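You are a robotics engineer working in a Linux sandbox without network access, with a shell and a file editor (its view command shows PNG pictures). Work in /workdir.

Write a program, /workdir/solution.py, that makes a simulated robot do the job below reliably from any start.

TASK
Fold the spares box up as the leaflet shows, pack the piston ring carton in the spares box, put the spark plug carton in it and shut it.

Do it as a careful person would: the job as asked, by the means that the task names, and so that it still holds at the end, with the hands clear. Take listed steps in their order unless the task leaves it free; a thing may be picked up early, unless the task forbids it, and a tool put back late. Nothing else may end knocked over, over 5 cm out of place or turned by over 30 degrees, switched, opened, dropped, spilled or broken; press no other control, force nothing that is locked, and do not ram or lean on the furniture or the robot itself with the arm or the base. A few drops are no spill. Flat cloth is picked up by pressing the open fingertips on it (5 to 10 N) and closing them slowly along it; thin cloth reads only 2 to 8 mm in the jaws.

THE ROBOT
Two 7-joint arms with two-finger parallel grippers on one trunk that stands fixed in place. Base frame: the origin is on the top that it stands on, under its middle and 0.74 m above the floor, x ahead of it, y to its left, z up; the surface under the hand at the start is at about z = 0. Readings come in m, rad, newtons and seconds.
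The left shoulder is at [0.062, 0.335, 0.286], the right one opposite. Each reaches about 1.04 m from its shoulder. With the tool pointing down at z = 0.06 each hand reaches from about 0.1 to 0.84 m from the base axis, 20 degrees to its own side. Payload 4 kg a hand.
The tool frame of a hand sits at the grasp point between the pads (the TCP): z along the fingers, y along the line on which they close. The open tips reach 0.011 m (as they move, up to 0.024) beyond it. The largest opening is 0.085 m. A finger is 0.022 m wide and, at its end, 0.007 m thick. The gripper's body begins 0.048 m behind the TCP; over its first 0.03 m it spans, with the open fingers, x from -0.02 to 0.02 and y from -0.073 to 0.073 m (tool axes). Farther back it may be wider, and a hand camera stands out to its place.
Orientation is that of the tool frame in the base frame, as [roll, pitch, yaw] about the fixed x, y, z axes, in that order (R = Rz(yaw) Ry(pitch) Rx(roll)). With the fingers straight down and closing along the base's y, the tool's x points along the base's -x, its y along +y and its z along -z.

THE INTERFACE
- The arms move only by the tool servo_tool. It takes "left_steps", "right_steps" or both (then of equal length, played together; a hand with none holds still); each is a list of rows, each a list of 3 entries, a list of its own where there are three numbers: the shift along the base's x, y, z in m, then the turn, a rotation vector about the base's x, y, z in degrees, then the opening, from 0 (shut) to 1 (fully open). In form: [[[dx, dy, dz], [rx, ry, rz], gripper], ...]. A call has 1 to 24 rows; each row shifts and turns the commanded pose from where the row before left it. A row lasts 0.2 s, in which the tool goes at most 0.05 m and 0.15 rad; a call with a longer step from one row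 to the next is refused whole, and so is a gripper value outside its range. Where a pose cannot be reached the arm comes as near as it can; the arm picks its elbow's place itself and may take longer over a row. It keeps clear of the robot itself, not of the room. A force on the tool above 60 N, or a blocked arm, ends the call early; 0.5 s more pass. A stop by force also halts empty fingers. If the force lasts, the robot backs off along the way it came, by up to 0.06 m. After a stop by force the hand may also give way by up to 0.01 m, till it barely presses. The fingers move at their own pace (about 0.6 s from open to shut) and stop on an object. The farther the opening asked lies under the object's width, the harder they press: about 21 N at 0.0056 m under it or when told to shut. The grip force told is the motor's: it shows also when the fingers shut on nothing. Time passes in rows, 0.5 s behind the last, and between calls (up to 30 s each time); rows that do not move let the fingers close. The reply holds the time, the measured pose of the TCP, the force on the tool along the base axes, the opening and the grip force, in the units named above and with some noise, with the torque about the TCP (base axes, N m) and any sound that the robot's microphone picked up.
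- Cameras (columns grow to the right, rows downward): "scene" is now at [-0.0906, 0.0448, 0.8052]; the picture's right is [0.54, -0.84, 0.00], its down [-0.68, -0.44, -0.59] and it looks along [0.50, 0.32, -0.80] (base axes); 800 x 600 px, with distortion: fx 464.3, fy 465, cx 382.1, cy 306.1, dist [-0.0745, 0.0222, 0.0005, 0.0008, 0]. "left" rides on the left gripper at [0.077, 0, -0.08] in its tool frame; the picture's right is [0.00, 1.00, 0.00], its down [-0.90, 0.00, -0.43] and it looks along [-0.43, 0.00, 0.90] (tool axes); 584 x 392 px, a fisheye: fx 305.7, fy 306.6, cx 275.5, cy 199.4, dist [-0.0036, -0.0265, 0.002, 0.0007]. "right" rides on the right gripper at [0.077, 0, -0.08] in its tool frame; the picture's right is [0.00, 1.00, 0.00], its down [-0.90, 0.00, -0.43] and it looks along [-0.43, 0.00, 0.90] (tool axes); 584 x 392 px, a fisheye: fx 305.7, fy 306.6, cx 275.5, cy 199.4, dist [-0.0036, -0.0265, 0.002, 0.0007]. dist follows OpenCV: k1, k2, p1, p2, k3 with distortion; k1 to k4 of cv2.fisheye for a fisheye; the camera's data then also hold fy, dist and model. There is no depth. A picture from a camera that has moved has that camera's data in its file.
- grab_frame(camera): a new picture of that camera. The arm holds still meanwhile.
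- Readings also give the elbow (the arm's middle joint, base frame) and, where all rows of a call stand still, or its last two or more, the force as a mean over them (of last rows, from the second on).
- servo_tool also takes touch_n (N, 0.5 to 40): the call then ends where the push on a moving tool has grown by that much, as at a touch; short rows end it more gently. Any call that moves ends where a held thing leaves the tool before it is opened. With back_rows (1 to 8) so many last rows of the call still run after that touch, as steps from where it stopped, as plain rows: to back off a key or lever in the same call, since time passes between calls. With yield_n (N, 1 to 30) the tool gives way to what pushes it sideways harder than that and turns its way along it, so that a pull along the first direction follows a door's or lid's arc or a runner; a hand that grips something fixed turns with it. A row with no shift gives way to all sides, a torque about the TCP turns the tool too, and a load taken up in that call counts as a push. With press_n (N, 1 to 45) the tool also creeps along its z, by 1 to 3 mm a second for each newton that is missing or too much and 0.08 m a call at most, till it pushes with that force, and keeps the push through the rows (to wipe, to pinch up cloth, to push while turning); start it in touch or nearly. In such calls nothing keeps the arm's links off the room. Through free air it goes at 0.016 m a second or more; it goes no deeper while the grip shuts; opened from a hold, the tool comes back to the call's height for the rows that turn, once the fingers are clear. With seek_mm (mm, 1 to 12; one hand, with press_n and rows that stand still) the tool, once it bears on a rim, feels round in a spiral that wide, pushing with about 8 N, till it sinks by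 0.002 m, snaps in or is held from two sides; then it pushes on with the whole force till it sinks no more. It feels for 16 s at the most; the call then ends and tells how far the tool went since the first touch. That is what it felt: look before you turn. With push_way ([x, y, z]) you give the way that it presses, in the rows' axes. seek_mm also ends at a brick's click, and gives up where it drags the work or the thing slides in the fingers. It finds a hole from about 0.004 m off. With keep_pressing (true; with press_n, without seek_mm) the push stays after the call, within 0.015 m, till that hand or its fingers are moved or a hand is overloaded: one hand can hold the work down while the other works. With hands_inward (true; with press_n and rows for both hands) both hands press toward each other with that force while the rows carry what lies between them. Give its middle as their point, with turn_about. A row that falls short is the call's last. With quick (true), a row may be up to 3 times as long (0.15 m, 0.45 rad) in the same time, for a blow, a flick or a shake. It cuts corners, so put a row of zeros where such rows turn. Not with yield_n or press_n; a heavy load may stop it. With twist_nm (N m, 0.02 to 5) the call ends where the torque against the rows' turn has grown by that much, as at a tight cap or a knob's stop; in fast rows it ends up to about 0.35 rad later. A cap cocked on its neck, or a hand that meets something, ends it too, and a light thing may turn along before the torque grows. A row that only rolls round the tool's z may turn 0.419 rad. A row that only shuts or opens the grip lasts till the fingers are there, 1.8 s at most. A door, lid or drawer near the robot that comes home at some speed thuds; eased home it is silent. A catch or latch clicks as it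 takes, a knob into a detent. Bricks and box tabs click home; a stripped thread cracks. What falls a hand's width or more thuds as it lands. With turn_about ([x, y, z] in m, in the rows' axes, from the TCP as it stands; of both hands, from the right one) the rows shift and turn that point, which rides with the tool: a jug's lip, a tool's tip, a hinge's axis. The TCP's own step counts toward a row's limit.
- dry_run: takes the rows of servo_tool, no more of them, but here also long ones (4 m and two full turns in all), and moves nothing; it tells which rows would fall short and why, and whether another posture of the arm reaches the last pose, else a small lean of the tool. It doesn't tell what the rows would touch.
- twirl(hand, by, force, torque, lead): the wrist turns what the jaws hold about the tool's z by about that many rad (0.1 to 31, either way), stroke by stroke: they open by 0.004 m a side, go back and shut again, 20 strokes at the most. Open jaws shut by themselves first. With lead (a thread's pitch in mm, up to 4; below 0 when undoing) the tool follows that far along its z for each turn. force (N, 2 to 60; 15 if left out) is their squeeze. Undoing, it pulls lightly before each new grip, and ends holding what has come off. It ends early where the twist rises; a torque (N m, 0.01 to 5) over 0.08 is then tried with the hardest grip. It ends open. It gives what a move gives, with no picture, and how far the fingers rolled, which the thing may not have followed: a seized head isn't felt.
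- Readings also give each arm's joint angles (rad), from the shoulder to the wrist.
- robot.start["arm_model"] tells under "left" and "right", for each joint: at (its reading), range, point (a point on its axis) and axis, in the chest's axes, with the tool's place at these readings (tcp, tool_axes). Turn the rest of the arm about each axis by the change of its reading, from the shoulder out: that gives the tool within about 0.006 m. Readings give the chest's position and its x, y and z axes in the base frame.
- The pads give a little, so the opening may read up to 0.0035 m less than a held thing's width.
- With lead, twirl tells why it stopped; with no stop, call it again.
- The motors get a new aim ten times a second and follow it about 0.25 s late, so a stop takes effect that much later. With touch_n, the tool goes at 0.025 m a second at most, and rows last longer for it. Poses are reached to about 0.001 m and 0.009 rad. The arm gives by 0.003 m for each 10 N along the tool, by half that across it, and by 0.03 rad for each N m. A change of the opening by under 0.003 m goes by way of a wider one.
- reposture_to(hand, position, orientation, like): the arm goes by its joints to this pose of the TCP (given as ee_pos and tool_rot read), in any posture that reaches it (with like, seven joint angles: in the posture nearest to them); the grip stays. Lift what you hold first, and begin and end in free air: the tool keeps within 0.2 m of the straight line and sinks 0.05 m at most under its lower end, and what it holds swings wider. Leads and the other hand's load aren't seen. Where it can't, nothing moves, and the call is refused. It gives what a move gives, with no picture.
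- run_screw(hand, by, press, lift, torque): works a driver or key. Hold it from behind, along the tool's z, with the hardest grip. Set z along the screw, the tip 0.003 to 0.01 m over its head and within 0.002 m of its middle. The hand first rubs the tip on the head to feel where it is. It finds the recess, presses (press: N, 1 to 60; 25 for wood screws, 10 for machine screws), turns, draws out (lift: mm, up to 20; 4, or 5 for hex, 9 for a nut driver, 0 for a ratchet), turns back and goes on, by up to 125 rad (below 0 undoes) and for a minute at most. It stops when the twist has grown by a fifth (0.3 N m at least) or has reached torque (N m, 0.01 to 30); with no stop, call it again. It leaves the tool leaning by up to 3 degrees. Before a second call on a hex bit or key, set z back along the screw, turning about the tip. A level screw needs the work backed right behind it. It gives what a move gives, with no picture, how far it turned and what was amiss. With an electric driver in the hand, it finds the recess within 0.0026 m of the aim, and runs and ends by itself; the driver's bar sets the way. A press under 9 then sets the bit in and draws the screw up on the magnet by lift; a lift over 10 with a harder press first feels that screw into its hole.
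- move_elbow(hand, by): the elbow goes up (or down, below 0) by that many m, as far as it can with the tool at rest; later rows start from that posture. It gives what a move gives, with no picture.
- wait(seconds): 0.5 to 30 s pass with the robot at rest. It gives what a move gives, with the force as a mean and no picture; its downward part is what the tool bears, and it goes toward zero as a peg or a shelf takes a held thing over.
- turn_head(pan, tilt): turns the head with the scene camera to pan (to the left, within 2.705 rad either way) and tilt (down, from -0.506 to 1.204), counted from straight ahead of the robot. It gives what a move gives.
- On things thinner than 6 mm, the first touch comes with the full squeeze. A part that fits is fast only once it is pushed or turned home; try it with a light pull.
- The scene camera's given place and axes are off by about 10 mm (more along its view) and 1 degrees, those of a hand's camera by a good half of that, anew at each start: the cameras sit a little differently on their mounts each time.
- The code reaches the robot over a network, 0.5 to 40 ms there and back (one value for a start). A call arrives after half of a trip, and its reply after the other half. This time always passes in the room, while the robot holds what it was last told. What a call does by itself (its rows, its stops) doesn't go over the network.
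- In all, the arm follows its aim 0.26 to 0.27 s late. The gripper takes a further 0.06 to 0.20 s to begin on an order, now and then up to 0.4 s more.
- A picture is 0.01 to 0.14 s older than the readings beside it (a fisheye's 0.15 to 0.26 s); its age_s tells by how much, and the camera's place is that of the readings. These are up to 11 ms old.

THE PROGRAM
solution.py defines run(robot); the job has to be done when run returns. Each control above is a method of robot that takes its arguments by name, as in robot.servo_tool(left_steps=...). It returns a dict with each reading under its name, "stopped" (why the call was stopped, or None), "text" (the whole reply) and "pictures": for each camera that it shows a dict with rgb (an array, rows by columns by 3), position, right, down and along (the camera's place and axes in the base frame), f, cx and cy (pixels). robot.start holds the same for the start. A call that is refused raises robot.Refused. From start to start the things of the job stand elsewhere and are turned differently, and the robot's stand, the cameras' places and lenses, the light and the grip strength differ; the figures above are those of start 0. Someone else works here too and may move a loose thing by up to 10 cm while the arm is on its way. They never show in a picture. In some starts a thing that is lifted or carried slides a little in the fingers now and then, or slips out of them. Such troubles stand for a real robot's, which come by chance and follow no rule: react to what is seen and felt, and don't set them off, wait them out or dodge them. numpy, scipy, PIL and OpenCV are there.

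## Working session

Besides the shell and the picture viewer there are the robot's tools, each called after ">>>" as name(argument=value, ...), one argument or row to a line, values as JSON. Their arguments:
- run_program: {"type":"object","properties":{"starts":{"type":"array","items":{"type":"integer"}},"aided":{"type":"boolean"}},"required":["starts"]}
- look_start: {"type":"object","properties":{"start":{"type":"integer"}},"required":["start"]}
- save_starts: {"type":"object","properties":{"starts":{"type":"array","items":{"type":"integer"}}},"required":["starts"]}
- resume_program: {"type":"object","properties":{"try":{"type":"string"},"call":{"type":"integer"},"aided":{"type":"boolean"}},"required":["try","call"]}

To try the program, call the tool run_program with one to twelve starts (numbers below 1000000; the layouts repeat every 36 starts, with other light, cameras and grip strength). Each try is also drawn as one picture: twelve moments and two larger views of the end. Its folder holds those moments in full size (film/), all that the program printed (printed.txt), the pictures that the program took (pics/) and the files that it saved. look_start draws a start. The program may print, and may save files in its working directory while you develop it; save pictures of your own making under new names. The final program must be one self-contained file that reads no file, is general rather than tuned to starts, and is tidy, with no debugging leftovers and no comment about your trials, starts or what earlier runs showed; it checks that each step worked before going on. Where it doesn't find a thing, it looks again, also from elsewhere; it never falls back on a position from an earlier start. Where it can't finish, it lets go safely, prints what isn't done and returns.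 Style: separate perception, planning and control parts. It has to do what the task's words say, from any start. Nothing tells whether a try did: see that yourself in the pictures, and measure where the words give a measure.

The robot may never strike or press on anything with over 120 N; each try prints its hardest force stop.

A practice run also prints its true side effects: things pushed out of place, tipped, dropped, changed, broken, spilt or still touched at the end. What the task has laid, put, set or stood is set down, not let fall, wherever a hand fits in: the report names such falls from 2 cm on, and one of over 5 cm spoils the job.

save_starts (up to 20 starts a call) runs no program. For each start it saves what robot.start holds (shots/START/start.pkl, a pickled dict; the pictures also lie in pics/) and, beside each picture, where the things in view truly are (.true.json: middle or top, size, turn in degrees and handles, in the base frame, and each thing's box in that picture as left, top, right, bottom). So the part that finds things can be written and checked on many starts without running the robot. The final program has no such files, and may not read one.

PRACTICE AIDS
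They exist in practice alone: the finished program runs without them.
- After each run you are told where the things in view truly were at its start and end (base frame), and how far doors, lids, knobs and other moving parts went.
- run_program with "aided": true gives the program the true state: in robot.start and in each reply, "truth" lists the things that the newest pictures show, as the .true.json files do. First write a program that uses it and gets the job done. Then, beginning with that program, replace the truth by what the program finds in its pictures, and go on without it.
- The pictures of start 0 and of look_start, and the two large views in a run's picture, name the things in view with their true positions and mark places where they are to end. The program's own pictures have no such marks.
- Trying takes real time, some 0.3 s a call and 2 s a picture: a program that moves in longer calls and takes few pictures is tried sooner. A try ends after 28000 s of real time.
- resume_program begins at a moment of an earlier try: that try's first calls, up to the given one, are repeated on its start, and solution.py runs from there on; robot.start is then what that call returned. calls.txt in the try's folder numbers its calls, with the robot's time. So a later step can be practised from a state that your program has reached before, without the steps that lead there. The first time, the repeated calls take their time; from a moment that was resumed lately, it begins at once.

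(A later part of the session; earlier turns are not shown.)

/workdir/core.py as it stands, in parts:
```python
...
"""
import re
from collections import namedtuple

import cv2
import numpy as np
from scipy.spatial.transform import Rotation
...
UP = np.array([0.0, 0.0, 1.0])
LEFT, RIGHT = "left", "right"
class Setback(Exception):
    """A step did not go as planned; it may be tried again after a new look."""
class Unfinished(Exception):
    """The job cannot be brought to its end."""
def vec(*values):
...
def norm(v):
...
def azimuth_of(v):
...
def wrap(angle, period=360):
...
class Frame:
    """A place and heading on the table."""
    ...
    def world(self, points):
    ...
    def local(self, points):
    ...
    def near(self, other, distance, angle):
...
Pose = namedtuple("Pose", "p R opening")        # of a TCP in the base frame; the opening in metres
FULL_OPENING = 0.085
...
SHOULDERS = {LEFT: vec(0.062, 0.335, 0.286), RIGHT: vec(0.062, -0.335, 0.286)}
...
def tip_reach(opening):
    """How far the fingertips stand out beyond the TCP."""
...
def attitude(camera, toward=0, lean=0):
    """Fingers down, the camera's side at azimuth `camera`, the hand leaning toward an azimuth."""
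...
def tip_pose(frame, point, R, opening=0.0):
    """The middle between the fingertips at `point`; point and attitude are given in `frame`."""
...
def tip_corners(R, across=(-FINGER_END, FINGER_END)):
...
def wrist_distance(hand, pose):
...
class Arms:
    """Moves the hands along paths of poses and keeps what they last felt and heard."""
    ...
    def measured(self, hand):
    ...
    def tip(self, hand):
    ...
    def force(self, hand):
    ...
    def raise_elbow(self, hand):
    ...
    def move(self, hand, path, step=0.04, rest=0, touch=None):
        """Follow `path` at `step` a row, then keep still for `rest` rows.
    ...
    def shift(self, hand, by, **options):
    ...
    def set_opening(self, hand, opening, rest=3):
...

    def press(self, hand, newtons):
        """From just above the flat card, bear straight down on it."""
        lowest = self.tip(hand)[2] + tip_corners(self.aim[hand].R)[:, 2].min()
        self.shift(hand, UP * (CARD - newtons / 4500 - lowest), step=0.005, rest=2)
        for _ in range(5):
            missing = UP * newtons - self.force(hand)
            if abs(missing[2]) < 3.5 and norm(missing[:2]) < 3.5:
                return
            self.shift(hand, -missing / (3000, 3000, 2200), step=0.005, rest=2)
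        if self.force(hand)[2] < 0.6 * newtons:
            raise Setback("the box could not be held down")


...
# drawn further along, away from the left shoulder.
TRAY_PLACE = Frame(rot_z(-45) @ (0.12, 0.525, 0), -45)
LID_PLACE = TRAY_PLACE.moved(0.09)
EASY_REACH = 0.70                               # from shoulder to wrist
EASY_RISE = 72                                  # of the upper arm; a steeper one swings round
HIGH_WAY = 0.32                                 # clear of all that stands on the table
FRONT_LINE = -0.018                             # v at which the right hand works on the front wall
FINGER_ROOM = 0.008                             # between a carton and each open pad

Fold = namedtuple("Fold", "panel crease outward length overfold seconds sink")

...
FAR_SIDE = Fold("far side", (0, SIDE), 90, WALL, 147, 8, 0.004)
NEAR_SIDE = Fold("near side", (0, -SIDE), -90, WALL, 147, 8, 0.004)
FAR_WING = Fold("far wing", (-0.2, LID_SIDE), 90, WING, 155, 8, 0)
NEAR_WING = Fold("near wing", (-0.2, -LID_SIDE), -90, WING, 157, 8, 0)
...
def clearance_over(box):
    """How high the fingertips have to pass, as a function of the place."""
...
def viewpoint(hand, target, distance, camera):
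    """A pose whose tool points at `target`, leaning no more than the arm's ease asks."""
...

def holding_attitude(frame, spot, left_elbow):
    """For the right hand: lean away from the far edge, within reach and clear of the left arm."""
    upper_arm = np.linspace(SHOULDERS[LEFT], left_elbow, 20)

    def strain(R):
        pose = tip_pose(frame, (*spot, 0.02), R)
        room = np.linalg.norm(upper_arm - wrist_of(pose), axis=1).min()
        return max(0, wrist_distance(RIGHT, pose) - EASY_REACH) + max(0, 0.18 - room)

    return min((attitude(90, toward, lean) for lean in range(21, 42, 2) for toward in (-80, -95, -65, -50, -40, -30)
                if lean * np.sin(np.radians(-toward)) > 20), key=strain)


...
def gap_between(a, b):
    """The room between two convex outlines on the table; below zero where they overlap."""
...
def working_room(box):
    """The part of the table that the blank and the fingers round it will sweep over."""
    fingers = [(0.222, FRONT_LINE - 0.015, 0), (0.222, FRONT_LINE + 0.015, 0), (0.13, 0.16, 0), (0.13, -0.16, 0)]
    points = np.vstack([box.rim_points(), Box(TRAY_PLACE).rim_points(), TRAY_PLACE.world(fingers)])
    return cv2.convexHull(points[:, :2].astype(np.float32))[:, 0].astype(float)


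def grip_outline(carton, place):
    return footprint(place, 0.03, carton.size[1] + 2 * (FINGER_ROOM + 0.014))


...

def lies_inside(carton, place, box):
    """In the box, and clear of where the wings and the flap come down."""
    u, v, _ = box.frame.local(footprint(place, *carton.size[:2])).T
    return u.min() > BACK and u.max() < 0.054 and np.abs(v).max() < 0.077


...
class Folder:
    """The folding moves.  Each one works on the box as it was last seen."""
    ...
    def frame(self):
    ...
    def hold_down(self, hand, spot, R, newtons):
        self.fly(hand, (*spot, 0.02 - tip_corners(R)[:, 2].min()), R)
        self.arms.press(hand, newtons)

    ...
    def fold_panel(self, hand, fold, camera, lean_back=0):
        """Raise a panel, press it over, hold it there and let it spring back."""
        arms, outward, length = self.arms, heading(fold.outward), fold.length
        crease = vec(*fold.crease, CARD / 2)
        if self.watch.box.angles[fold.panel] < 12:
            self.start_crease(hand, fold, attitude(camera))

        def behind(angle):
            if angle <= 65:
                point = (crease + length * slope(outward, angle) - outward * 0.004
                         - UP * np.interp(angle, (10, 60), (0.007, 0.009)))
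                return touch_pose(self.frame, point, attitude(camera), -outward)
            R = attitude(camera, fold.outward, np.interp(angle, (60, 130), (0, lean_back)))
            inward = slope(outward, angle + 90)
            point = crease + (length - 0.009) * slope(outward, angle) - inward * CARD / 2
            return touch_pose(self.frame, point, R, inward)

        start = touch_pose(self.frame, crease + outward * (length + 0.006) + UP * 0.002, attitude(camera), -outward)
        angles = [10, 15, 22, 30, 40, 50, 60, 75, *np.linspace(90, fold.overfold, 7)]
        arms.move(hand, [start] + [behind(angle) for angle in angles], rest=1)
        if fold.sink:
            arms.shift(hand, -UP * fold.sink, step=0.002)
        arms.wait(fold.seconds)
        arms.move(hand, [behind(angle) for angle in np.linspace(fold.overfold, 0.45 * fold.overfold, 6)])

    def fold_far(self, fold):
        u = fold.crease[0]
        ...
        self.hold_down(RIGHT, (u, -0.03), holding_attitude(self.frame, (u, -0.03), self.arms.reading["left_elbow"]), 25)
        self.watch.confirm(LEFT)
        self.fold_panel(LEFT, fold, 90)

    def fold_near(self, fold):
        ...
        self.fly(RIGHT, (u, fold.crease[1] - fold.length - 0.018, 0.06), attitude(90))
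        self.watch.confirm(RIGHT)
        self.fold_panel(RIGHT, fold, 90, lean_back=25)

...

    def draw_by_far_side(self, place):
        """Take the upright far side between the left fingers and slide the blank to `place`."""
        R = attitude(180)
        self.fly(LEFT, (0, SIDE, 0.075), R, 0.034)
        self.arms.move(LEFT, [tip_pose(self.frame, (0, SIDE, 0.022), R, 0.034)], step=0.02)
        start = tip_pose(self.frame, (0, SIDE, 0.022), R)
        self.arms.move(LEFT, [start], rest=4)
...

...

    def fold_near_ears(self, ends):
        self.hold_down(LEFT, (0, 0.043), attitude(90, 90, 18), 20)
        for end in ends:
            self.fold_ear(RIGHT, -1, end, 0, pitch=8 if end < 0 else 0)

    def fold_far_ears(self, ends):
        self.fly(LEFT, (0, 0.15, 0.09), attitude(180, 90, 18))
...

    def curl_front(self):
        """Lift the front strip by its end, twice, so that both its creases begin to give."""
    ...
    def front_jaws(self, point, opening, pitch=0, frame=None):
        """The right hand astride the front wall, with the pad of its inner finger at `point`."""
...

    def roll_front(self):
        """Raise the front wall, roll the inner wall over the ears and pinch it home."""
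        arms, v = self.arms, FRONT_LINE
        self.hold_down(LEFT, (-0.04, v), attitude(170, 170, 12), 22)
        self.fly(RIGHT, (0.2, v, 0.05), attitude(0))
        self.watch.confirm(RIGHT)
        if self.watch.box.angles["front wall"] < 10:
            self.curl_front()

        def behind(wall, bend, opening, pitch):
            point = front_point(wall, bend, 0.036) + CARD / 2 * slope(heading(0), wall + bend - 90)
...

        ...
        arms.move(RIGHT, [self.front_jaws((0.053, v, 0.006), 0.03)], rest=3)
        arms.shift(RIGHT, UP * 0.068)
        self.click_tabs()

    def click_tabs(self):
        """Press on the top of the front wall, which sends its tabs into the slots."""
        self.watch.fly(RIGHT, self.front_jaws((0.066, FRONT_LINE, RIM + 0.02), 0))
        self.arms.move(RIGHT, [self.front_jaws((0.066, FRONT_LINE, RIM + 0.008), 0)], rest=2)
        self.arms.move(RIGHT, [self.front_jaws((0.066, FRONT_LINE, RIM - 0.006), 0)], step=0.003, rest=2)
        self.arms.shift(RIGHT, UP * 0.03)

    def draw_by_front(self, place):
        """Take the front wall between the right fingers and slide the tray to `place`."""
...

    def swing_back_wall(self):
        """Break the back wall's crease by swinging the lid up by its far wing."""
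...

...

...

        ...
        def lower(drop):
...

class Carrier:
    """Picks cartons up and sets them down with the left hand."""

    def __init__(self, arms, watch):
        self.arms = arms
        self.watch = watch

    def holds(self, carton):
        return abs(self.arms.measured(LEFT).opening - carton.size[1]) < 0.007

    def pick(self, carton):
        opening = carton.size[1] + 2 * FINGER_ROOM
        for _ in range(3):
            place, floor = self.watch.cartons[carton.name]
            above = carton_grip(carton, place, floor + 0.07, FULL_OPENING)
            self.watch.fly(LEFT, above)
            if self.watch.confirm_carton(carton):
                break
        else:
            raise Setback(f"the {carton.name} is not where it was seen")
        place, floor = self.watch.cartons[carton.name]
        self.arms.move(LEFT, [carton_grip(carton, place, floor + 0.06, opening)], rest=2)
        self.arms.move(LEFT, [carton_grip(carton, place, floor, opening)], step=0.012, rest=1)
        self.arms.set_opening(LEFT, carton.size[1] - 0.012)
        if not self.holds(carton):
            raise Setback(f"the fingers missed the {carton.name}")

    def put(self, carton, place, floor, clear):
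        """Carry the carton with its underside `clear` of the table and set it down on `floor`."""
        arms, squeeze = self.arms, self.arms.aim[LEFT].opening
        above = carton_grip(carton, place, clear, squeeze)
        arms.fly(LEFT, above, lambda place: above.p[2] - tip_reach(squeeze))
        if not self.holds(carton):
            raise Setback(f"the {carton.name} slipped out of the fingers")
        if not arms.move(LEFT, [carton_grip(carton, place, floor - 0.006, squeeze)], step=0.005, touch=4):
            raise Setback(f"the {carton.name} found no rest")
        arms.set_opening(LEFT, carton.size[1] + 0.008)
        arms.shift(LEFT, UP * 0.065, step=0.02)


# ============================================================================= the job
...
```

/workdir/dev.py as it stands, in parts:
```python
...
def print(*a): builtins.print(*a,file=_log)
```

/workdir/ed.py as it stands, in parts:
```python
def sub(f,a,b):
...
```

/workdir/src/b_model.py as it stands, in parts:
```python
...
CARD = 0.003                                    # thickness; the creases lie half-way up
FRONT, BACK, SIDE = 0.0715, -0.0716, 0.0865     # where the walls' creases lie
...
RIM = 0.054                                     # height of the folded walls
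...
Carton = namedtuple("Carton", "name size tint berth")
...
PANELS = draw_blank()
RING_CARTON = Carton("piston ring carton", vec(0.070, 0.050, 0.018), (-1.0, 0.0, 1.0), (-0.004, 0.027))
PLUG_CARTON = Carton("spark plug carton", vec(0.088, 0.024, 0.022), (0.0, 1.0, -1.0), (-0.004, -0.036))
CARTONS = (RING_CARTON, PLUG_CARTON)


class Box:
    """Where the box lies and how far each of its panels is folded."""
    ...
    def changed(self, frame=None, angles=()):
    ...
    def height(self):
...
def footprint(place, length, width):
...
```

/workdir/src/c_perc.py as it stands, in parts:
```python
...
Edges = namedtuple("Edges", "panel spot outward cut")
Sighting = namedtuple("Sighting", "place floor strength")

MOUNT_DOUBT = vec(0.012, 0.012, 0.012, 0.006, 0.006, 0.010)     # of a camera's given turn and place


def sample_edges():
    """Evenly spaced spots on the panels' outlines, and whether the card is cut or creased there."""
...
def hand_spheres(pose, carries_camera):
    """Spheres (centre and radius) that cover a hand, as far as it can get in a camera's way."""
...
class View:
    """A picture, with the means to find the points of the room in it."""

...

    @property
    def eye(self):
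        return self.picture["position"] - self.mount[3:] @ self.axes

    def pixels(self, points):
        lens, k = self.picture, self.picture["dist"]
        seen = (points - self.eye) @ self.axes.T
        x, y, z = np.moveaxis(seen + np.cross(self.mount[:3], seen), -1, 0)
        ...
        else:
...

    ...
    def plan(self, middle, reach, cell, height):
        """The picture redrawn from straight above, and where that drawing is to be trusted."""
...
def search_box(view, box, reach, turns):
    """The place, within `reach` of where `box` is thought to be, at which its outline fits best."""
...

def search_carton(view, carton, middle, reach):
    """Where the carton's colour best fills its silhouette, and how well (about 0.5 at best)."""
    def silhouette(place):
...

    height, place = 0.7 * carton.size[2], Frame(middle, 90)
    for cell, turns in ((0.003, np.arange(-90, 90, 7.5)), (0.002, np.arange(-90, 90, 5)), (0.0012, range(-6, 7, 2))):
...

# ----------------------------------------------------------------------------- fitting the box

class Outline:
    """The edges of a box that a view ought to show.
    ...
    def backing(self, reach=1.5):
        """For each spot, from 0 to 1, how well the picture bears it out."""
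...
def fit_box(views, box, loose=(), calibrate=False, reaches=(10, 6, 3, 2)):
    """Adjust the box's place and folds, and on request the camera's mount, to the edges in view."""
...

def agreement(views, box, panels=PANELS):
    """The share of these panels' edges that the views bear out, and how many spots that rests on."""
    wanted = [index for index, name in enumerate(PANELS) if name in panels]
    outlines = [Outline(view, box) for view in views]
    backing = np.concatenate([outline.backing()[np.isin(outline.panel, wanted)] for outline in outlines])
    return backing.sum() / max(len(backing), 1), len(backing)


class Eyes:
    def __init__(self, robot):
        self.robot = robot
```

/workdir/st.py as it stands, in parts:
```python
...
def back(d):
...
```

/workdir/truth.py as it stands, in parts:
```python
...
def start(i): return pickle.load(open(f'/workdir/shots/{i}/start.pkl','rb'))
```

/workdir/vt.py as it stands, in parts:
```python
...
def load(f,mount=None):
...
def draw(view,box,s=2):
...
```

```bash
cd /workdir && tail -22 runs/045_start3/log.txt | cut -c1-150; python3 - <<'E'
from vt import *
m=pickle.load(open('mounts.pkl','rb'))
d=load('runs/045_start3/v136_left.pkl',m['runs/045_start3'])
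t=time.time()
for i in range(20): o=Outline(d['view'],d['box']); b=o.backing()
print((time.time()-t)/20,len(b))
import pickle
S=pickle.load(open('shots/4/start.pkl','rb')); print([k for k in S], S['head pan, tilt'] if 'head pan, tilt' in S else '', S['left_ee_pos'],S['right_ee_pos'])
for i in range(0,36,3):
    S=pickle.load(open(f'shots/{i}/start.pkl','rb')); p=S['pictures']['scene']; e=np.array(p['position']); a=np.array(p['along']); print(i,(e-a*e[2]/a[2]).round(2).tolist(),S['left_ee_pos'],S['right_ee_pos'])
E
```

```text
282 0s inspect/view v282_left.pkl
== pack 618s fw=90 wt=81 iw=98 bw=45 lid=10 fl=56 fs=89 ffe=90 fbe=89 fwi=89 ns=89 nfe=90 nbe=90 nwi=92
283 597s fly/fly l(-223,-0.5,86) 
284 601s fly/fly r(236,-132,150) 
285 604s fly/fly r(71,-11,66) 
286 606s shut_lid r(72,-10,54) F(1,-1,8) 
287 608s shut_lid l(-62,-0.0,167) lid=15 
288 612s shut_lid l(-54,0.2,83) w85 bw=90 lid=45 
289 613s shut_lid r(121,1.5,70) 
290 615s shut_lid l(-41,-0.5,62) w85 box(4,-0,0d) lid=62 
291 619s shut_lid r(71,1.1,56) F(3,0,0) box(4,-0,0d) fl=104 
292 620s shut_lid/lower l(-41,-0.5,56) F(-1,-0,4) w85 box(4,-0,0d) bw=88 lid=70 fl=107 
293 622s shut_lid/lower l(-41,-0.4,47) F(-1,-0,3) w85 box(4,-0,0d) bw=86 lid=79 fl=103 
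294 624s shut_lid r(141,1.0,99) box(4,-0,0d) fl=93 
295 625s shut_lid/lower l(-40,-0.2,31) F(1,-0,3) w85 box(4,-0,0d) lid=91 fl=88 
296 634s shut_lid/wait box(4,-0,0d) 
297 635s shut_lid/shift l(-44,-0.0,41) w85 box(4,-0,0d) 
298 636s shut_lid/shift l(-74,0.1,101) w85 box(4,-0,0d) 
299 639s fly/fly r(236,-131,150) box(4,-0,0d) 
300 642s fly/fly l(-0.3,-0.1,177) box(4,-0,0d) 
301 0s inspect/view v301_left.pkl box(4,-0,0d)
== shut 660s fw=90 wt=81 iw=98 bw=87 lid=92 fl=88 fs=89 ffe=90 fbe=90 fwi=89 ns=89 nfe=90 nbe=90 nwi=91
0.0033146977424621583 153
['stopped', 'text', 'time_s', 'left_ee_pos', 'left_tool_rot', 'left_force', 'left_torque', 'left_width', 'left_grip_force', 'left_joint angles', 'left_elbow', 'right_ee_pos', 'right_tool_rot', 'right_force', 'right_torque', 'right_width', 'right_grip_force', 'right_joint angles', 'right_elbow', 'chest position', 'chest axes', 'head pan, tilt', 'pictures', 'arm_model'] [0.005, 1.094] [0.5407, -0.0536, 0.3081] [0.4147, -0.6277, 0.268]
0 [0.41, 0.37, 0.0] [0.4045, 0.4791, 0.2909] [0.5198, -0.4499, 0.2789]
3 [0.34, 0.27, 0.0] [0.4296, 0.5875, 0.3327] [0.3745, 0.035, 0.2452]
6 [0.36, 0.4, 0.0] [0.4758, 0.5826, 0.2766] [0.5146, -0.4681, 0.282]
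9 [0.45, 0.15, -0.0] [0.3849, 0.4326, 0.315] [0.5089, -0.4851, 0.2701]
12 [0.49, 0.26, 0.0] [0.4783, 0.5238, 0.2481] [0.3764, 0.0029, 0.2661]
15 [0.43, 0.32, 0.0] [0.46, 0.6034, 0.2736] [0.5196, -0.4499, 0.3303]
18 [0.44, 0.17, 0.0] [0.4999, 0.5173, 0.2907] [0.5195, -0.4497, 0.2555]
21 [0.43, 0.27, 0.0] [0.4168, 0.6391, 0.2926] [0.5199, -0.4499, 0.256]
24 [0.45, 0.41, 0.0] [0.3981, 0.6194, 0.3425] [0.52, -0.4497, 0.317]
27 [0.22, 0.23, 0.0] [0.3625, 0.512, 0.3336] [0.3762, 0.0063, 0.3086]
30 [0.46, 0.21, 0.0] [0.482, 0.527, 0.2731] [0.3757, 0.0205, 0.2714]
33 [0.38, 0.15, 0.0] [0.4622, 0.5414, 0.2951] [0.5195, -0.45, 0.2977]
```

```bash
cd /workdir && cp -r src src_045 && python3 - <<'E'
from ed import sub
sub('src/a_head.py','import re\nfrom collections import namedtuple\n','import re\nfrom collections import namedtuple\nfrom functools import partial\nfrom itertools import product\n')
sub('src/c_perc.py','Sighting = namedtuple("Sighting", "place floor strength")\n','')
sub('src/c_perc.py','''     # of a camera's given turn and place
''','''     # of a camera's given turn and place
ALL_TURNS = range(-180, 180, 3)
BLANK_SEEN, CARTON_SEEN = 0.035, 0.07           # scores that chance likenesses stay under
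''')
sub('src/c_perc.py','''    def pixels(self, points):
''','''    @property
    def middle(self):
        """The point of the table at which the camera looks."""
        return self.eye - self.axes[2] * self.eye[2] / self.axes[2, 2]

    def pixels(self, points):
''')
sub('src/c_perc.py','''def search_carton(view, carton, middle, reach):
    """Where the carton's colour best fills its silhouette, and how well (about 0.5 at best)."""''','''def search_carton(view, carton):
    """The place at which the carton's colour best fills its silhouette, and its score."""''')
sub('src/c_perc.py','height, place = 0.7 * carton.size[2], Frame(middle, 90)','height, place, reach = 0.7 * carton.size[2], Frame(view.middle, 90), 0.4')
sub('src/c_perc.py','''# ----------------------------------------------------------------------------- fitting the box
''','''def clutter_in(views, middle):
    """A function that tells how much fine detail the table shows within an outline near `middle`."""
    cell, reach, maps = 0.002, 0.25, []
    for view in views:
        rgb, known = view.plan(middle, reach, cell, 0)
        shades = np.log(rgb + 30)
        detail = np.abs(cv2.GaussianBlur(shades, (0, 0), 1) - cv2.GaussianBlur(shades, (0, 0), 4)).max(axis=2)
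        maps.append(np.where(known, detail, 1))
    detail = np.min(maps, axis=0)

    def clutter(outline):
        mask = np.zeros(detail.shape, np.uint8)
        cv2.fillConvexPoly(mask, np.round(((outline - middle)[:, :2] + reach) / cell).astype(np.int32), 1)
        return float(np.percentile(detail[mask > 0], 99.5))

    return clutter


# ----------------------------------------------------------------------------- fitting the box
''')
s=open('src/c_perc.py').read(); s=s[:s.index('def agreement(')]
s+='''def agreement(views, box, panels=PANELS):
    """The share of these panels' edges, and of those that hang on them, that the views bear out."""
    wanted = set(panels)
    for name, panel in PANELS.items():
        if panel.parent in wanted:
            wanted.add(name)
    indices = [index for index, name in enumerate(PANELS) if name in wanted]
    outlines = [Outline(view, box) for view in views]
    backing = np.concatenate([outline.backing()[np.isin(outline.panel, indices)] for outline in outlines])
    return backing.sum() / (len(backing) + 1)


def search_folds(views, box, panels):
    """Try the panels at all angles, the first two together, and keep what the views bear out best."""
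    def support(box):
        return sum((Outline(view, box).backing(2.5) - 0.45).sum() for view in views)

    for names in (panels[:2], panels[-2:], panels[:2]):
        trials = product(range(0, 111, 5), repeat=len(names))
        box = max((box.changed(angles=zip(names, angles)) for angles in trials), key=support)
    return box


def recognise(views, box, panels):
    """The box as the views show it, with `panels` at whatever angles they stand; None if in doubt."""
    def fits(box):
        return agreement(views, box) > 0.5 and all(agreement(views, box, [name]) > 0.35 for name in panels)

    best = fit_box(views, box, panels)
    if not fits(best):
        moved = fit_box(views, search_box(views[-1], box, 0.12, range(-60, 61, 3))[0], panels)
        best = max(best, moved, key=partial(agreement, views))
    if panels and not fits(best):
        best = fit_box(views, search_folds(views, best, panels), panels)
    return best if fits(best) else None

'''
open('src/c_perc.py','w').write(s)

sub('src/e_plan.py','(0.12, 0.525, 0)','(0.105, 0.525, 0)')
sub('src/e_plan.py','TRAY_PLACE.moved(0.09)','TRAY_PLACE.moved(0.095)')
sub('src/e_plan.py','EASY_RISE = 72 ','EASY_RISE = 80 ')
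sub('src/e_plan.py','''    fingers = [(0.222, FRONT_LINE - 0.015, 0), (0.222, FRONT_LINE + 0.015, 0), (0.13, 0.16, 0), (0.13, -0.16, 0)]
''','''    fingers = [(0.222, FRONT_LINE + v, 0) for v in (-0.015, 0.015)] + [*product((-0.13, 0.13), (-0.16, 0.16), [0])]
''')
s=open('src/e_plan.py').read(); s=s[:s.index('def grip_outline(')]
s+='''def carton_outline(carton, place, margin=0.0):
    return footprint(place, *carton.size[:2] + 2 * margin)


def grip_outline(carton, place):
    """The room that the open fingers take on both sides of a carton."""
    return footprint(place, 0.03, carton.size[1] + 2 * (FINGER_ROOM + 0.014))


def carton_grip(carton, place, floor, opening):
    """The left hand upright over a carton that lies on `floor`, closing across its width."""
    outward = azimuth_of(place.origin - SHOULDERS[LEFT])
    R = attitude(outward + wrap(place.yaw - outward, 180))
    tips = floor + carton.size[2] - 0.013
    return Pose(place.origin + UP * (tips + tip_reach(carton.size[1])), R, opening)


def floor_under(place, box):
    return CARD if np.abs(box.frame.local(place.origin)).max() < SIDE else 0.0


def cartons_in_the_way(box, cartons):
    room = working_room(box)
    return [carton for carton, place in cartons.items() if gap_between(carton_outline(carton, place), room) < 0.006]


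def parking_place(carton, box, cartons, clutter):
    """A bare spot beside the working room, where the left hand can leave a carton and fetch it again."""
    room = working_room(box)
    others = [(carton_outline(other, place), grip_outline(other, place))
              for other, place in cartons.items() if other is not carton]

    def free(place):
        body, grip = carton_outline(carton, place), grip_outline(carton, place)
        return (gap_between(body, room) > 0.015 and TRAY_PLACE.local(body)[:, 1].max() < 0.1
                and wrist_distance(LEFT, carton_grip(carton, place, 0, 0)) < EASY_REACH + 0.015
                and all(min(gap_between(body, other_body), gap_between(grip, other_body),
                            gap_between(body, other_grip)) > 0.012 for other_body, other_grip in others))

    def drawback(place):
        busy = max(clutter(carton_outline(carton, place, 0.005)), clutter(grip_outline(carton, place)))
        return max(busy, 0.08) + 0.3 * norm(place.origin - PARKING)

    places = [TRAY_PLACE.moved(*spot) for spot in product(
        np.arange(0.2, 0.44, 0.01), np.arange(-0.12, 0.09, 0.01), (0, 45, 90, 135))]
    places = list(filter(free, places))
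    if not places:
        raise Unfinished(f"there is no room to set the {carton.name} aside")
    return min(places, key=drawback)


def lies_inside(carton, place, box):
    """In the box, and clear of where the wings and the flap come down."""
    u, v, _ = box.frame.local(carton_outline(carton, place)).T
    return u.min() > BACK and u.max() < 0.054 and np.abs(v).max() < 0.077

'''
s=s.replace('EASY_REACH = 0.70 ','PARKING = TRAY_PLACE.world((0.29, 0, 0))\nEASY_REACH = 0.70 ')
open('src/e_plan.py','w').write(s)
sub('src/b_model.py','''RING_CARTON = Carton("piston ring carton", vec(0.070, 0.050, 0.018), (-1.0, 0.0, 1.0), (-0.004, 0.027))
PLUG_CARTON = Carton("spark plug carton", vec(0.088, 0.024, 0.022), (0.0, 1.0, -1.0), (-0.004, -0.036))
CARTONS = (RING_CARTON, PLUG_CARTON)
''','''CARTONS = (Carton("piston ring carton", (0.070, 0.050, 0.018), (-1, 0, 1), (-0.004, 0.024)),
           Carton("spark plug carton", (0.088, 0.024, 0.022), (0, 1, -1), (-0.004, -0.037)))
''')
sub('src/e_plan.py','footprint(place, *carton.size[:2] + 2 * margin)','footprint(place, carton.size[0] + 2 * margin, carton.size[1] + 2 * margin)')
E
cat > src/f_watch.py <<'E'
# ============================================================================= keeping watch

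class Watch:
    """Knows where the things are, and takes the cameras round to find out."""

    def __init__(self, robot, arms):
        self.robot = robot
        self.arms = arms
        self.mount = np.zeros(6)                # of the left hand's camera
        self.box = None
        self.cartons = {}
        self.right_away = False

    def expect(self, frame=None, angles=()):
        self.box = self.box.changed(frame, angles)

    def fly(self, hand, pose):
        if hand == RIGHT and self.right_away:
            self.right_away = False
            self.arms.fly(RIGHT, RIGHT_READY, lambda place: HIGH_WAY)
        self.arms.fly(hand, pose, clearance_over(self.box))

    def right_aside(self):
        if not self.right_away and norm(self.arms.aim[RIGHT].p - RIGHT_READY.p) > 0.01:
            self.fly(RIGHT, RIGHT_READY)

    def right_well_away(self):
        if not self.right_away:
            self.arms.fly(RIGHT, RIGHT_AWAY, lambda place: HIGH_WAY)
            self.right_away = True

    def shoot(self, camera=LEFT):
        picture = self.robot.grab_frame(camera=camera)["pictures"][camera]
        spheres = np.vstack([hand_spheres(self.arms.measured(hand), hand == camera) for hand in SHOULDERS])
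        return View(picture, self.mount if camera == LEFT else np.zeros(6), spheres)

    def look(self, frame, u, v, distance, camera):
        self.fly(LEFT, viewpoint(LEFT, frame.world((u, v, 0)), distance, frame.yaw + camera))
        return self.shoot()

    def head_views(self):
        yield self.shoot("scene")
        for pan in (0.6, 0.0, 1.2, -0.6):
            self.robot.turn_head(pan=pan, tilt=1.0)
            yield self.shoot("scene")

    def find_blank(self):
        for view in self.head_views():
            self.box, score = search_box(view, Box(Frame(view.middle, 0)), 0.3, ALL_TURNS)
            if score < BLANK_SEEN:
                continue
            if not self.box.frame.near(TRAY_PLACE, 0.42, 75):
                raise Unfinished("the blank lies where the two hands cannot work on it")
            self.right_well_away()
            for hand in SHOULDERS:
                self.arms.raise_elbow(hand)
            if self.measure_blank():
                return
        raise Unfinished("the blank is not to be found")

    def measure_blank(self):
        """Three views of the blank tell both its exact place and how the hand's camera sits."""
        self.mount = np.zeros(6)
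        views = [self.look(self.box.frame, *lookout) for lookout in BLANK_LOOKOUTS]
        box, _ = search_box(views[1], self.box, 0.12, ALL_TURNS)
        self.box = fit_box(views, box, calibrate=True, reaches=(24, 16, 10, 6, 3, 2, 2))
        self.mount = views[0].mount
        return min(agreement([view], self.box) for view in views) > 0.65

    def inspect(self, panels=()):
        """Look the box over from above, to learn where it lies now and how `panels` stand."""
        self.right_aside()
        views = []
        for lookout in box_lookouts(self.box, panels):
            views = views[-1:] + [self.look(self.box.frame, *lookout)]
            box = recognise(views, self.box, list(panels))
            if box:
                self.box = box
                return [carton for carton in CARTONS if self.spot(carton, views[-1:])]
        raise Unfinished("the box cannot be made out")

    def confirm(self):
        """Make sure, from where the left hand is, that the box still lies as it was seen."""
        views = [self.shoot()]
        box = fit_box(views, self.box, reaches=(8, 5, 3))
        if agreement(views, box) < 0.3:
            raise Setback("the box is not where it was seen")

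    def spot(self, carton, views):
        place, score = max((search_carton(view, carton) for view in views), key=lambda found: found[1])
        if score > CARTON_SEEN:
            self.cartons[carton] = place
        return score > CARTON_SEEN

    def look_over_table(self):
        self.right_well_away()
        return [self.look(TRAY_PLACE, *lookout) for lookout in TABLE_LOOKOUTS[:2]]

    def find_cartons(self, cartons=CARTONS):
        views = self.look_over_table()
        for carton in cartons:
            further = ([self.look(TRAY_PLACE, *lookout)] for lookout in TABLE_LOOKOUTS[2:])
            if not (self.spot(carton, views) or any(self.spot(carton, more) for more in further)):
                raise Unfinished(f"the {carton.name} is not to be found")

    def hover_over(self, carton):
        """Bring the open left hand over the carton, till it is seen right under the fingers."""
        self.right_well_away()
        for _ in range(4):
            place = self.cartons[carton]
            self.fly(LEFT, carton_grip(carton, place, 0.07, FULL_OPENING))
            if not self.spot(carton, [self.shoot()]):
                self.find_cartons([carton])
            elif norm(self.cartons[carton].origin - place.origin) < 0.02:
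                return self.cartons[carton]
        raise Setback(f"the {carton.name} is not where it was seen")


E
cat > build.sh <<'E'
#!/bin/bash
cd /workdir; cat src/a_head.py src/b_model.py src/c_perc.py src/d_control.py src/e_plan.py src/f_watch.py src/f_skills.py src/g_job.py > core.py; python3 -c "import core"
E
cat > src/g_job.py <<'E'
# ============================================================================= the job

class Job:
    """Goes through the leaflet's steps; looks at the outcome of each and repeats it if need be."""

    def __init__(self, robot):
        self.arms = Arms(robot)
        self.watch = Watch(robot, self.arms)
        self.folder = Folder(self.arms, self.watch)
        self.carrier = Carrier(self.arms, self.watch)

    def stages(self):
        def fold(name, place, act, angles, slack):
            return name, partial(self.fold, name, place, act, angles, slack)

        folder = self.folder
        return [
            ("finding the blank", self.watch.find_blank),
            ("finding the cartons", self.watch.find_cartons),
            fold("the far side", None, partial(folder.fold_far, FAR_SIDE), {"far side": 85}, 4),
            fold("the near side", TRAY_PLACE, partial(folder.fold_near, NEAR_SIDE), {"near side": 85}, 4),
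            fold("the near ears", TRAY_PLACE, folder.fold_near_ears, {"near back ear": 89, "near front ear": 89}, 10),
            fold("the far ears", TRAY_PLACE, folder.fold_far_ears, {"far back ear": 89, "far front ear": 89}, 10),
            fold("the front wall", TRAY_PLACE, folder.fold_front,
                 {"front wall": 90, "wall top": 81, "inner wall": 98}, 15),
            fold("the far wing", LID_PLACE, partial(folder.fold_far, FAR_WING), {"far wing": 90}, 4.5),
            fold("the near wing", LID_PLACE, partial(folder.fold_near, NEAR_WING), {"near wing": 90}, 4.5),
            fold("the lid's flap", LID_PLACE, folder.fold_flap, {"flap": 58}, 15),
            fold("the back wall", LID_PLACE, folder.raise_lid, {"back wall": 45, "lid": 10}, 15),
            *((f"packing the {carton.name}", partial(self.pack, carton)) for carton in CARTONS),
            ("shutting the lid", self.shut),
        ]

    def attempt(self, act, *arguments):
        """Whether `act` ran to its end; if not, the hands let go and withdraw."""
        try:
            act(*arguments)
        except Setback:
            self.arms.withdraw()
            return False
        return True

    def make_ready(self, place, parking=True):
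        """Set aside the cartons that are in the way, and draw the box to `place` if one is asked."""
        watch = self.watch
        for _ in range(2 * TRIES):
            in_the_way = parking and cartons_in_the_way(watch.box, watch.cartons)
            if in_the_way:
                self.attempt(self.carrier.park, in_the_way[0])
            elif place and not watch.box.frame.near(place, 0.012, 4):
                self.attempt(self.folder.draw, place)
            else:
                return
            watch.inspect()
        raise Unfinished("the working place could not be put in order")

    def fold(self, name, place, act, angles, slack):
        for tried in range(TRIES):
            self.make_ready(place)
            if self.attempt(act):
                self.watch.expect(angles=angles)
            self.watch.inspect(angles)
            if all(self.watch.box.angles[panel] > angle - slack - tried for panel, angle in angles.items()):
                return
        raise Unfinished(f"{name} would not stay folded")

    def is_packed(self, carton, seen):
        return carton in seen and lies_inside(carton, self.watch.cartons[carton], self.watch.box)

    def pack(self, carton):
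        for tried in range(TRIES + 1):
            set_down = self.attempt(self.carrier.pack, carton)
            if self.is_packed(carton, self.watch.inspect()) and (set_down or tried):
                return
        raise Unfinished(f"the {carton.name} could not be laid in the box")

    def shut(self):
        angles = {"back wall": 88, "lid": 92}
        for _ in range(TRIES):
            self.make_ready(LID_PLACE, parking=False)
            if self.attempt(self.folder.shut_lid):
                self.watch.expect(angles={**angles, "flap": 87})
            self.watch.inspect(angles)
            if is_shut(self.watch.box):
                return
        raise Unfinished("the lid would not stay shut")


def run(robot):
    job = Job(robot)
    stages = job.stages()
    for index, (_, work) in enumerate(stages):
        try:
            work()
        except (Unfinished, Setback, robot.Refused) as trouble:
            job.arms.withdraw()
            print(f"Stopped, because {trouble}. Not done: {', '.join(name for name, _ in stages[index:])}.")
            return
    print("The spares box is folded, packed and shut.")
E
python3 - <<'E'
import sys; sys.path.insert(0,'/workdir')
from ed import sub
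sub('src/e_plan.py','''Fold = namedtuple(''','''TRIES = 4                                       # at any one step

RIGHT_READY = tip_pose(TRAY_PLACE, (0.345, -0.13, 0.15), attitude(45, -90, 15))
RIGHT_AWAY = tip_pose(TRAY_PLACE, (0.515, -0.42, 0.32), attitude(45))

# A lookout gives u and v of the point looked at, the hand's distance and the side of its camera.
BLANK_LOOKOUTS = ((-0.05, 0, 0.24, 150), (-0.05, 0, 0.24, 90), (0.06, 0, 0.2, 0))
TABLE_LOOKOUTS = ((0.165, 0, 0.24, 0), (0.315, 0, 0.24, 0), (0.42, 0, 0.24, 45), (0.2, 0.1, 0.24, 90),
                  (0, 0.05, 0.24, 90), (-0.15, 0.05, 0.24, 90))

Fold = namedtuple(''')
sub('src/e_plan.py','''def holding_attitude(''','''def box_lookouts(box, panels):
    """From where to look at these panels: the best place first, then others."""
    u = -0.14 if {"far wing", "near wing", "flap"} & set(panels) else 0
    distance = max(0.21, box.height() + 0.06)
    return ((u, -0.02, distance, 90), (u - 0.04, 0, distance + 0.03, 45),
            (u + 0.04, 0.03, distance + 0.03, 120), (u, 0, distance + 0.03, 0))


def holding_attitude(''')
sub('src/e_plan.py','''def lies_inside(''','''def is_shut(box):
    return box.angles["back wall"] > 80 and box.angles["back wall"] + box.angles["lid"] > 175


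def lies_inside(''')
sub('src/d_control.py','''    def press(self, hand, newtons):
''','''    def lower(self, hand, pose):
        """Go down to `pose` slowly, feeling for anything that has come in the way."""
        if self.move(hand, [pose], step=0.005, rest=1, touch=6):
            raise Setback(f"something is in the {hand} hand's way")

    def withdraw(self):
        """Let go of the card and take both hands out of the work, the less loaded one first."""
        for hand in sorted(SHOULDERS, key=lambda hand: norm(self.force(hand))):
            with suppress(Setback):
                if self.measured(hand).opening > self.aim[hand].opening + 0.001:
                    self.set_opening(hand, self.measured(hand).opening + 0.015)
                along = self.aim[hand].R[:, 2]
                self.shift(hand, along * min(0, self.tip(hand)[2] - 0.15) / -along[2], step=0.015)

    def press(self, hand, newtons):
''')
sub('src/a_head.py','from functools','from contextlib import suppress\nfrom functools')
f='src/f_skills.py'
s=open(f).read()
s=s.replace('self.watch.confirm(LEFT)','self.watch.confirm()').replace('self.watch.confirm(RIGHT)','self.watch.confirm()')
a=s.index('    def draw_by_front'); b=s.index('    def swing_back_wall'); s=s[:a]+s[b:]
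a=s.index('class Carrier'); s=s[:a]+'''class Carrier:
    """Picks cartons up and sets them down with the left hand."""

    def __init__(self, arms, watch):
        self.arms = arms
        self.watch = watch

    def holds(self, carton):
        return abs(self.arms.measured(LEFT).opening - carton.size[1]) < 0.007

    def pick(self, carton):
        place, opening = self.watch.hover_over(carton), carton.size[1] + 2 * FINGER_ROOM
        self.watch.fly(LEFT, carton_grip(carton, place, 0.06, opening))
        self.arms.lower(LEFT, carton_grip(carton, place, floor_under(place, self.watch.box), opening))
        self.arms.set_opening(LEFT, carton.size[1] - 0.012)
        if not self.holds(carton):
            raise Setback(f"the fingers missed the {carton.name}")
        return place

    def bring(self, carton, place):
        """Carry the carton to above `place`, no higher than the box and the other carton ask."""
        underside = max(0.035, min(self.watch.box.height(), RIM) + 0.015)
        above = carton_grip(carton, place, underside, self.arms.aim[LEFT].opening)
        self.arms.fly(LEFT, above, lambda place: above.p[2] - tip_reach(above.opening))
        if not self.holds(carton):
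            raise Setback(f"the {carton.name} slipped out of the fingers")

    def set_down(self, carton, place):
        arms = self.arms
        resting = carton_grip(carton, place, floor_under(place, self.watch.box), arms.aim[LEFT].opening)
        arms.move(LEFT, [resting._replace(p=resting.p - UP * 0.006)], step=0.005, touch=4)
        if not self.holds(carton) or arms.measured(LEFT).p[2] > resting.p[2] + 0.014:
            raise Setback(f"the {carton.name} did not come to rest as it should")
        arms.set_opening(LEFT, carton.size[1] + 0.008)
        arms.shift(LEFT, UP * 0.065, step=0.02)
        self.watch.cartons[carton] = place

    def carry(self, carton, place, check):
        """Move the carton to `place`; if that goes wrong while it is held, put it back."""
        source = self.pick(carton)
        try:
            self.bring(carton, place)
            check()
            self.set_down(carton, place)
        except Setback:
            if self.holds(carton):
                self.bring(carton, source)
                self.set_down(carton, source)
            raise

    def park(self, carton):
        watch = self.watch
        clutter = clutter_in(watch.look_over_table(), PARKING)
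        self.carry(carton, parking_place(carton, watch.box, watch.cartons, clutter), lambda: None)

    def pack(self, carton):
        self.carry(carton, self.watch.box.frame.moved(*carton.berth), self.watch.confirm)


'''
open(f,'w').write(s)
sub(f,'''        self.fly(hand, (*spot, 0.02 - tip_corners(R)[:, 2].min()), R)
        self.arms.press(hand, newtons)''','''        self.fly(hand, (*spot, 0.075), R)
        self.arms.lower(hand, tip_pose(self.frame, (*spot, 0.015 - tip_corners(R)[:, 2].min()), R))
        self.arms.press(hand, newtons)''')
sub(f,'angles[fold.panel] < 12','angles[fold.panel] < 20')
sub(f,'''    def draw_by_far_side(self, place):
        """Take the upright far side between the left fingers and slide the blank to `place`."""
        R = attitude(180)
        self.fly(LEFT, (0, SIDE, 0.075), R, 0.034)
        self.arms.move(LEFT, [tip_pose(self.frame, (0, SIDE, 0.022), R, 0.034)], step=0.02)
''','''    def draw(self, place):
        """Take the upright far side between the left fingers and slide the box to `place`."""
        R = attitude(0)
        self.fly(LEFT, (0, SIDE, 0.075), R, 0.034)
        self.watch.confirm()
        self.arms.lower(LEFT, tip_pose(self.frame, (0, SIDE, 0.022), R, 0.034))
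''')
sub(f,'''    def fold_near_ears(self, ends):
        self.hold_down(LEFT, (0, 0.043), attitude(90, 90, 18), 20)
        for end in ends:
''','''    def open_ears(self, side):
        return [end for end, name in ((-1, "back"), (1, "front")) if self.watch.box.angles[f"{side} {name} ear"] < 80]

    def fold_near_ears(self):
        self.hold_down(LEFT, (0, 0.043), attitude(90, 90, 18), 20)
        self.watch.confirm()
        for end in self.open_ears("near"):
''')
sub(f,'''    def fold_far_ears(self, ends):''','''    def fold_far_ears(self):''')
sub(f,'''12)
        for end in ends:
''','''12)
        self.watch.confirm()
        for end in self.open_ears("far"):
''')
sub(f,'''    def roll_front(self):
        """Raise the front wall, roll the inner wall over the ears and pinch it home."""
        arms, v = self.arms, FRONT_LINE
        self.hold_down(LEFT, (-0.04, v), attitude(170, 170, 12), 22)
        self.fly(RIGHT, (0.2, v, 0.05), attitude(0))
        self.watch.confirm()
        if self.watch.box.angles["front wall"] < 10:
            self.curl_front()

''','''    def fold_front(self):
        angles = self.watch.box.angles
        self.hold_down(LEFT, (-0.04, FRONT_LINE), attitude(170, 170, 12), 22)
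        self.fly(RIGHT, (0.2, FRONT_LINE, 0.05), attitude(0))
        self.watch.confirm()
        if angles["front wall"] + angles["wall top"] < 25:
            self.curl_front()
        self.roll_front()
        self.click_tabs()

    def roll_front(self):
        """Raise the front wall, roll the inner wall over the ears and pinch it home."""
        arms, v = self.arms, FRONT_LINE

''')
sub(f,'''        arms.shift(RIGHT, UP * 0.068)
        self.click_tabs()
''','''        arms.shift(RIGHT, UP * 0.068)
''')
sub(f,'''        """Press on the top of the front wall, which sends its tabs into the slots."""
        self.watch.fly(RIGHT, self.front_jaws((0.066, FRONT_LINE, RIM + 0.02), 0))
        self.arms.move(RIGHT, [self.front_jaws((0.066, FRONT_LINE, RIM + 0.008), 0)], rest=2)
        self.arms.move(RIGHT, [self.front_jaws((0.066, FRONT_LINE, RIM - 0.006), 0)], step=0.003, rest=2)
        self.arms.shift(RIGHT, UP * 0.03)
''','''        """Press on the top of the front wall till both its tabs are heard to go into their slots."""
        for v in (FRONT_LINE, -0.047, 0.047):
            self.arms.move(RIGHT, [self.front_jaws((0.066, v, RIM + z), 0) for z in (0.02, 0.008)], rest=3)
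            self.arms.move(RIGHT, [self.front_jaws((0.066, v, RIM - 0.006), 0)], step=0.003, rest=2)
            self.arms.shift(RIGHT, UP * 0.03)
            if self.arms.clicks >= 2:
                return
        raise Setback("the tabs did not click home")
''')
E
./build.sh
```

```text
(no output)
```

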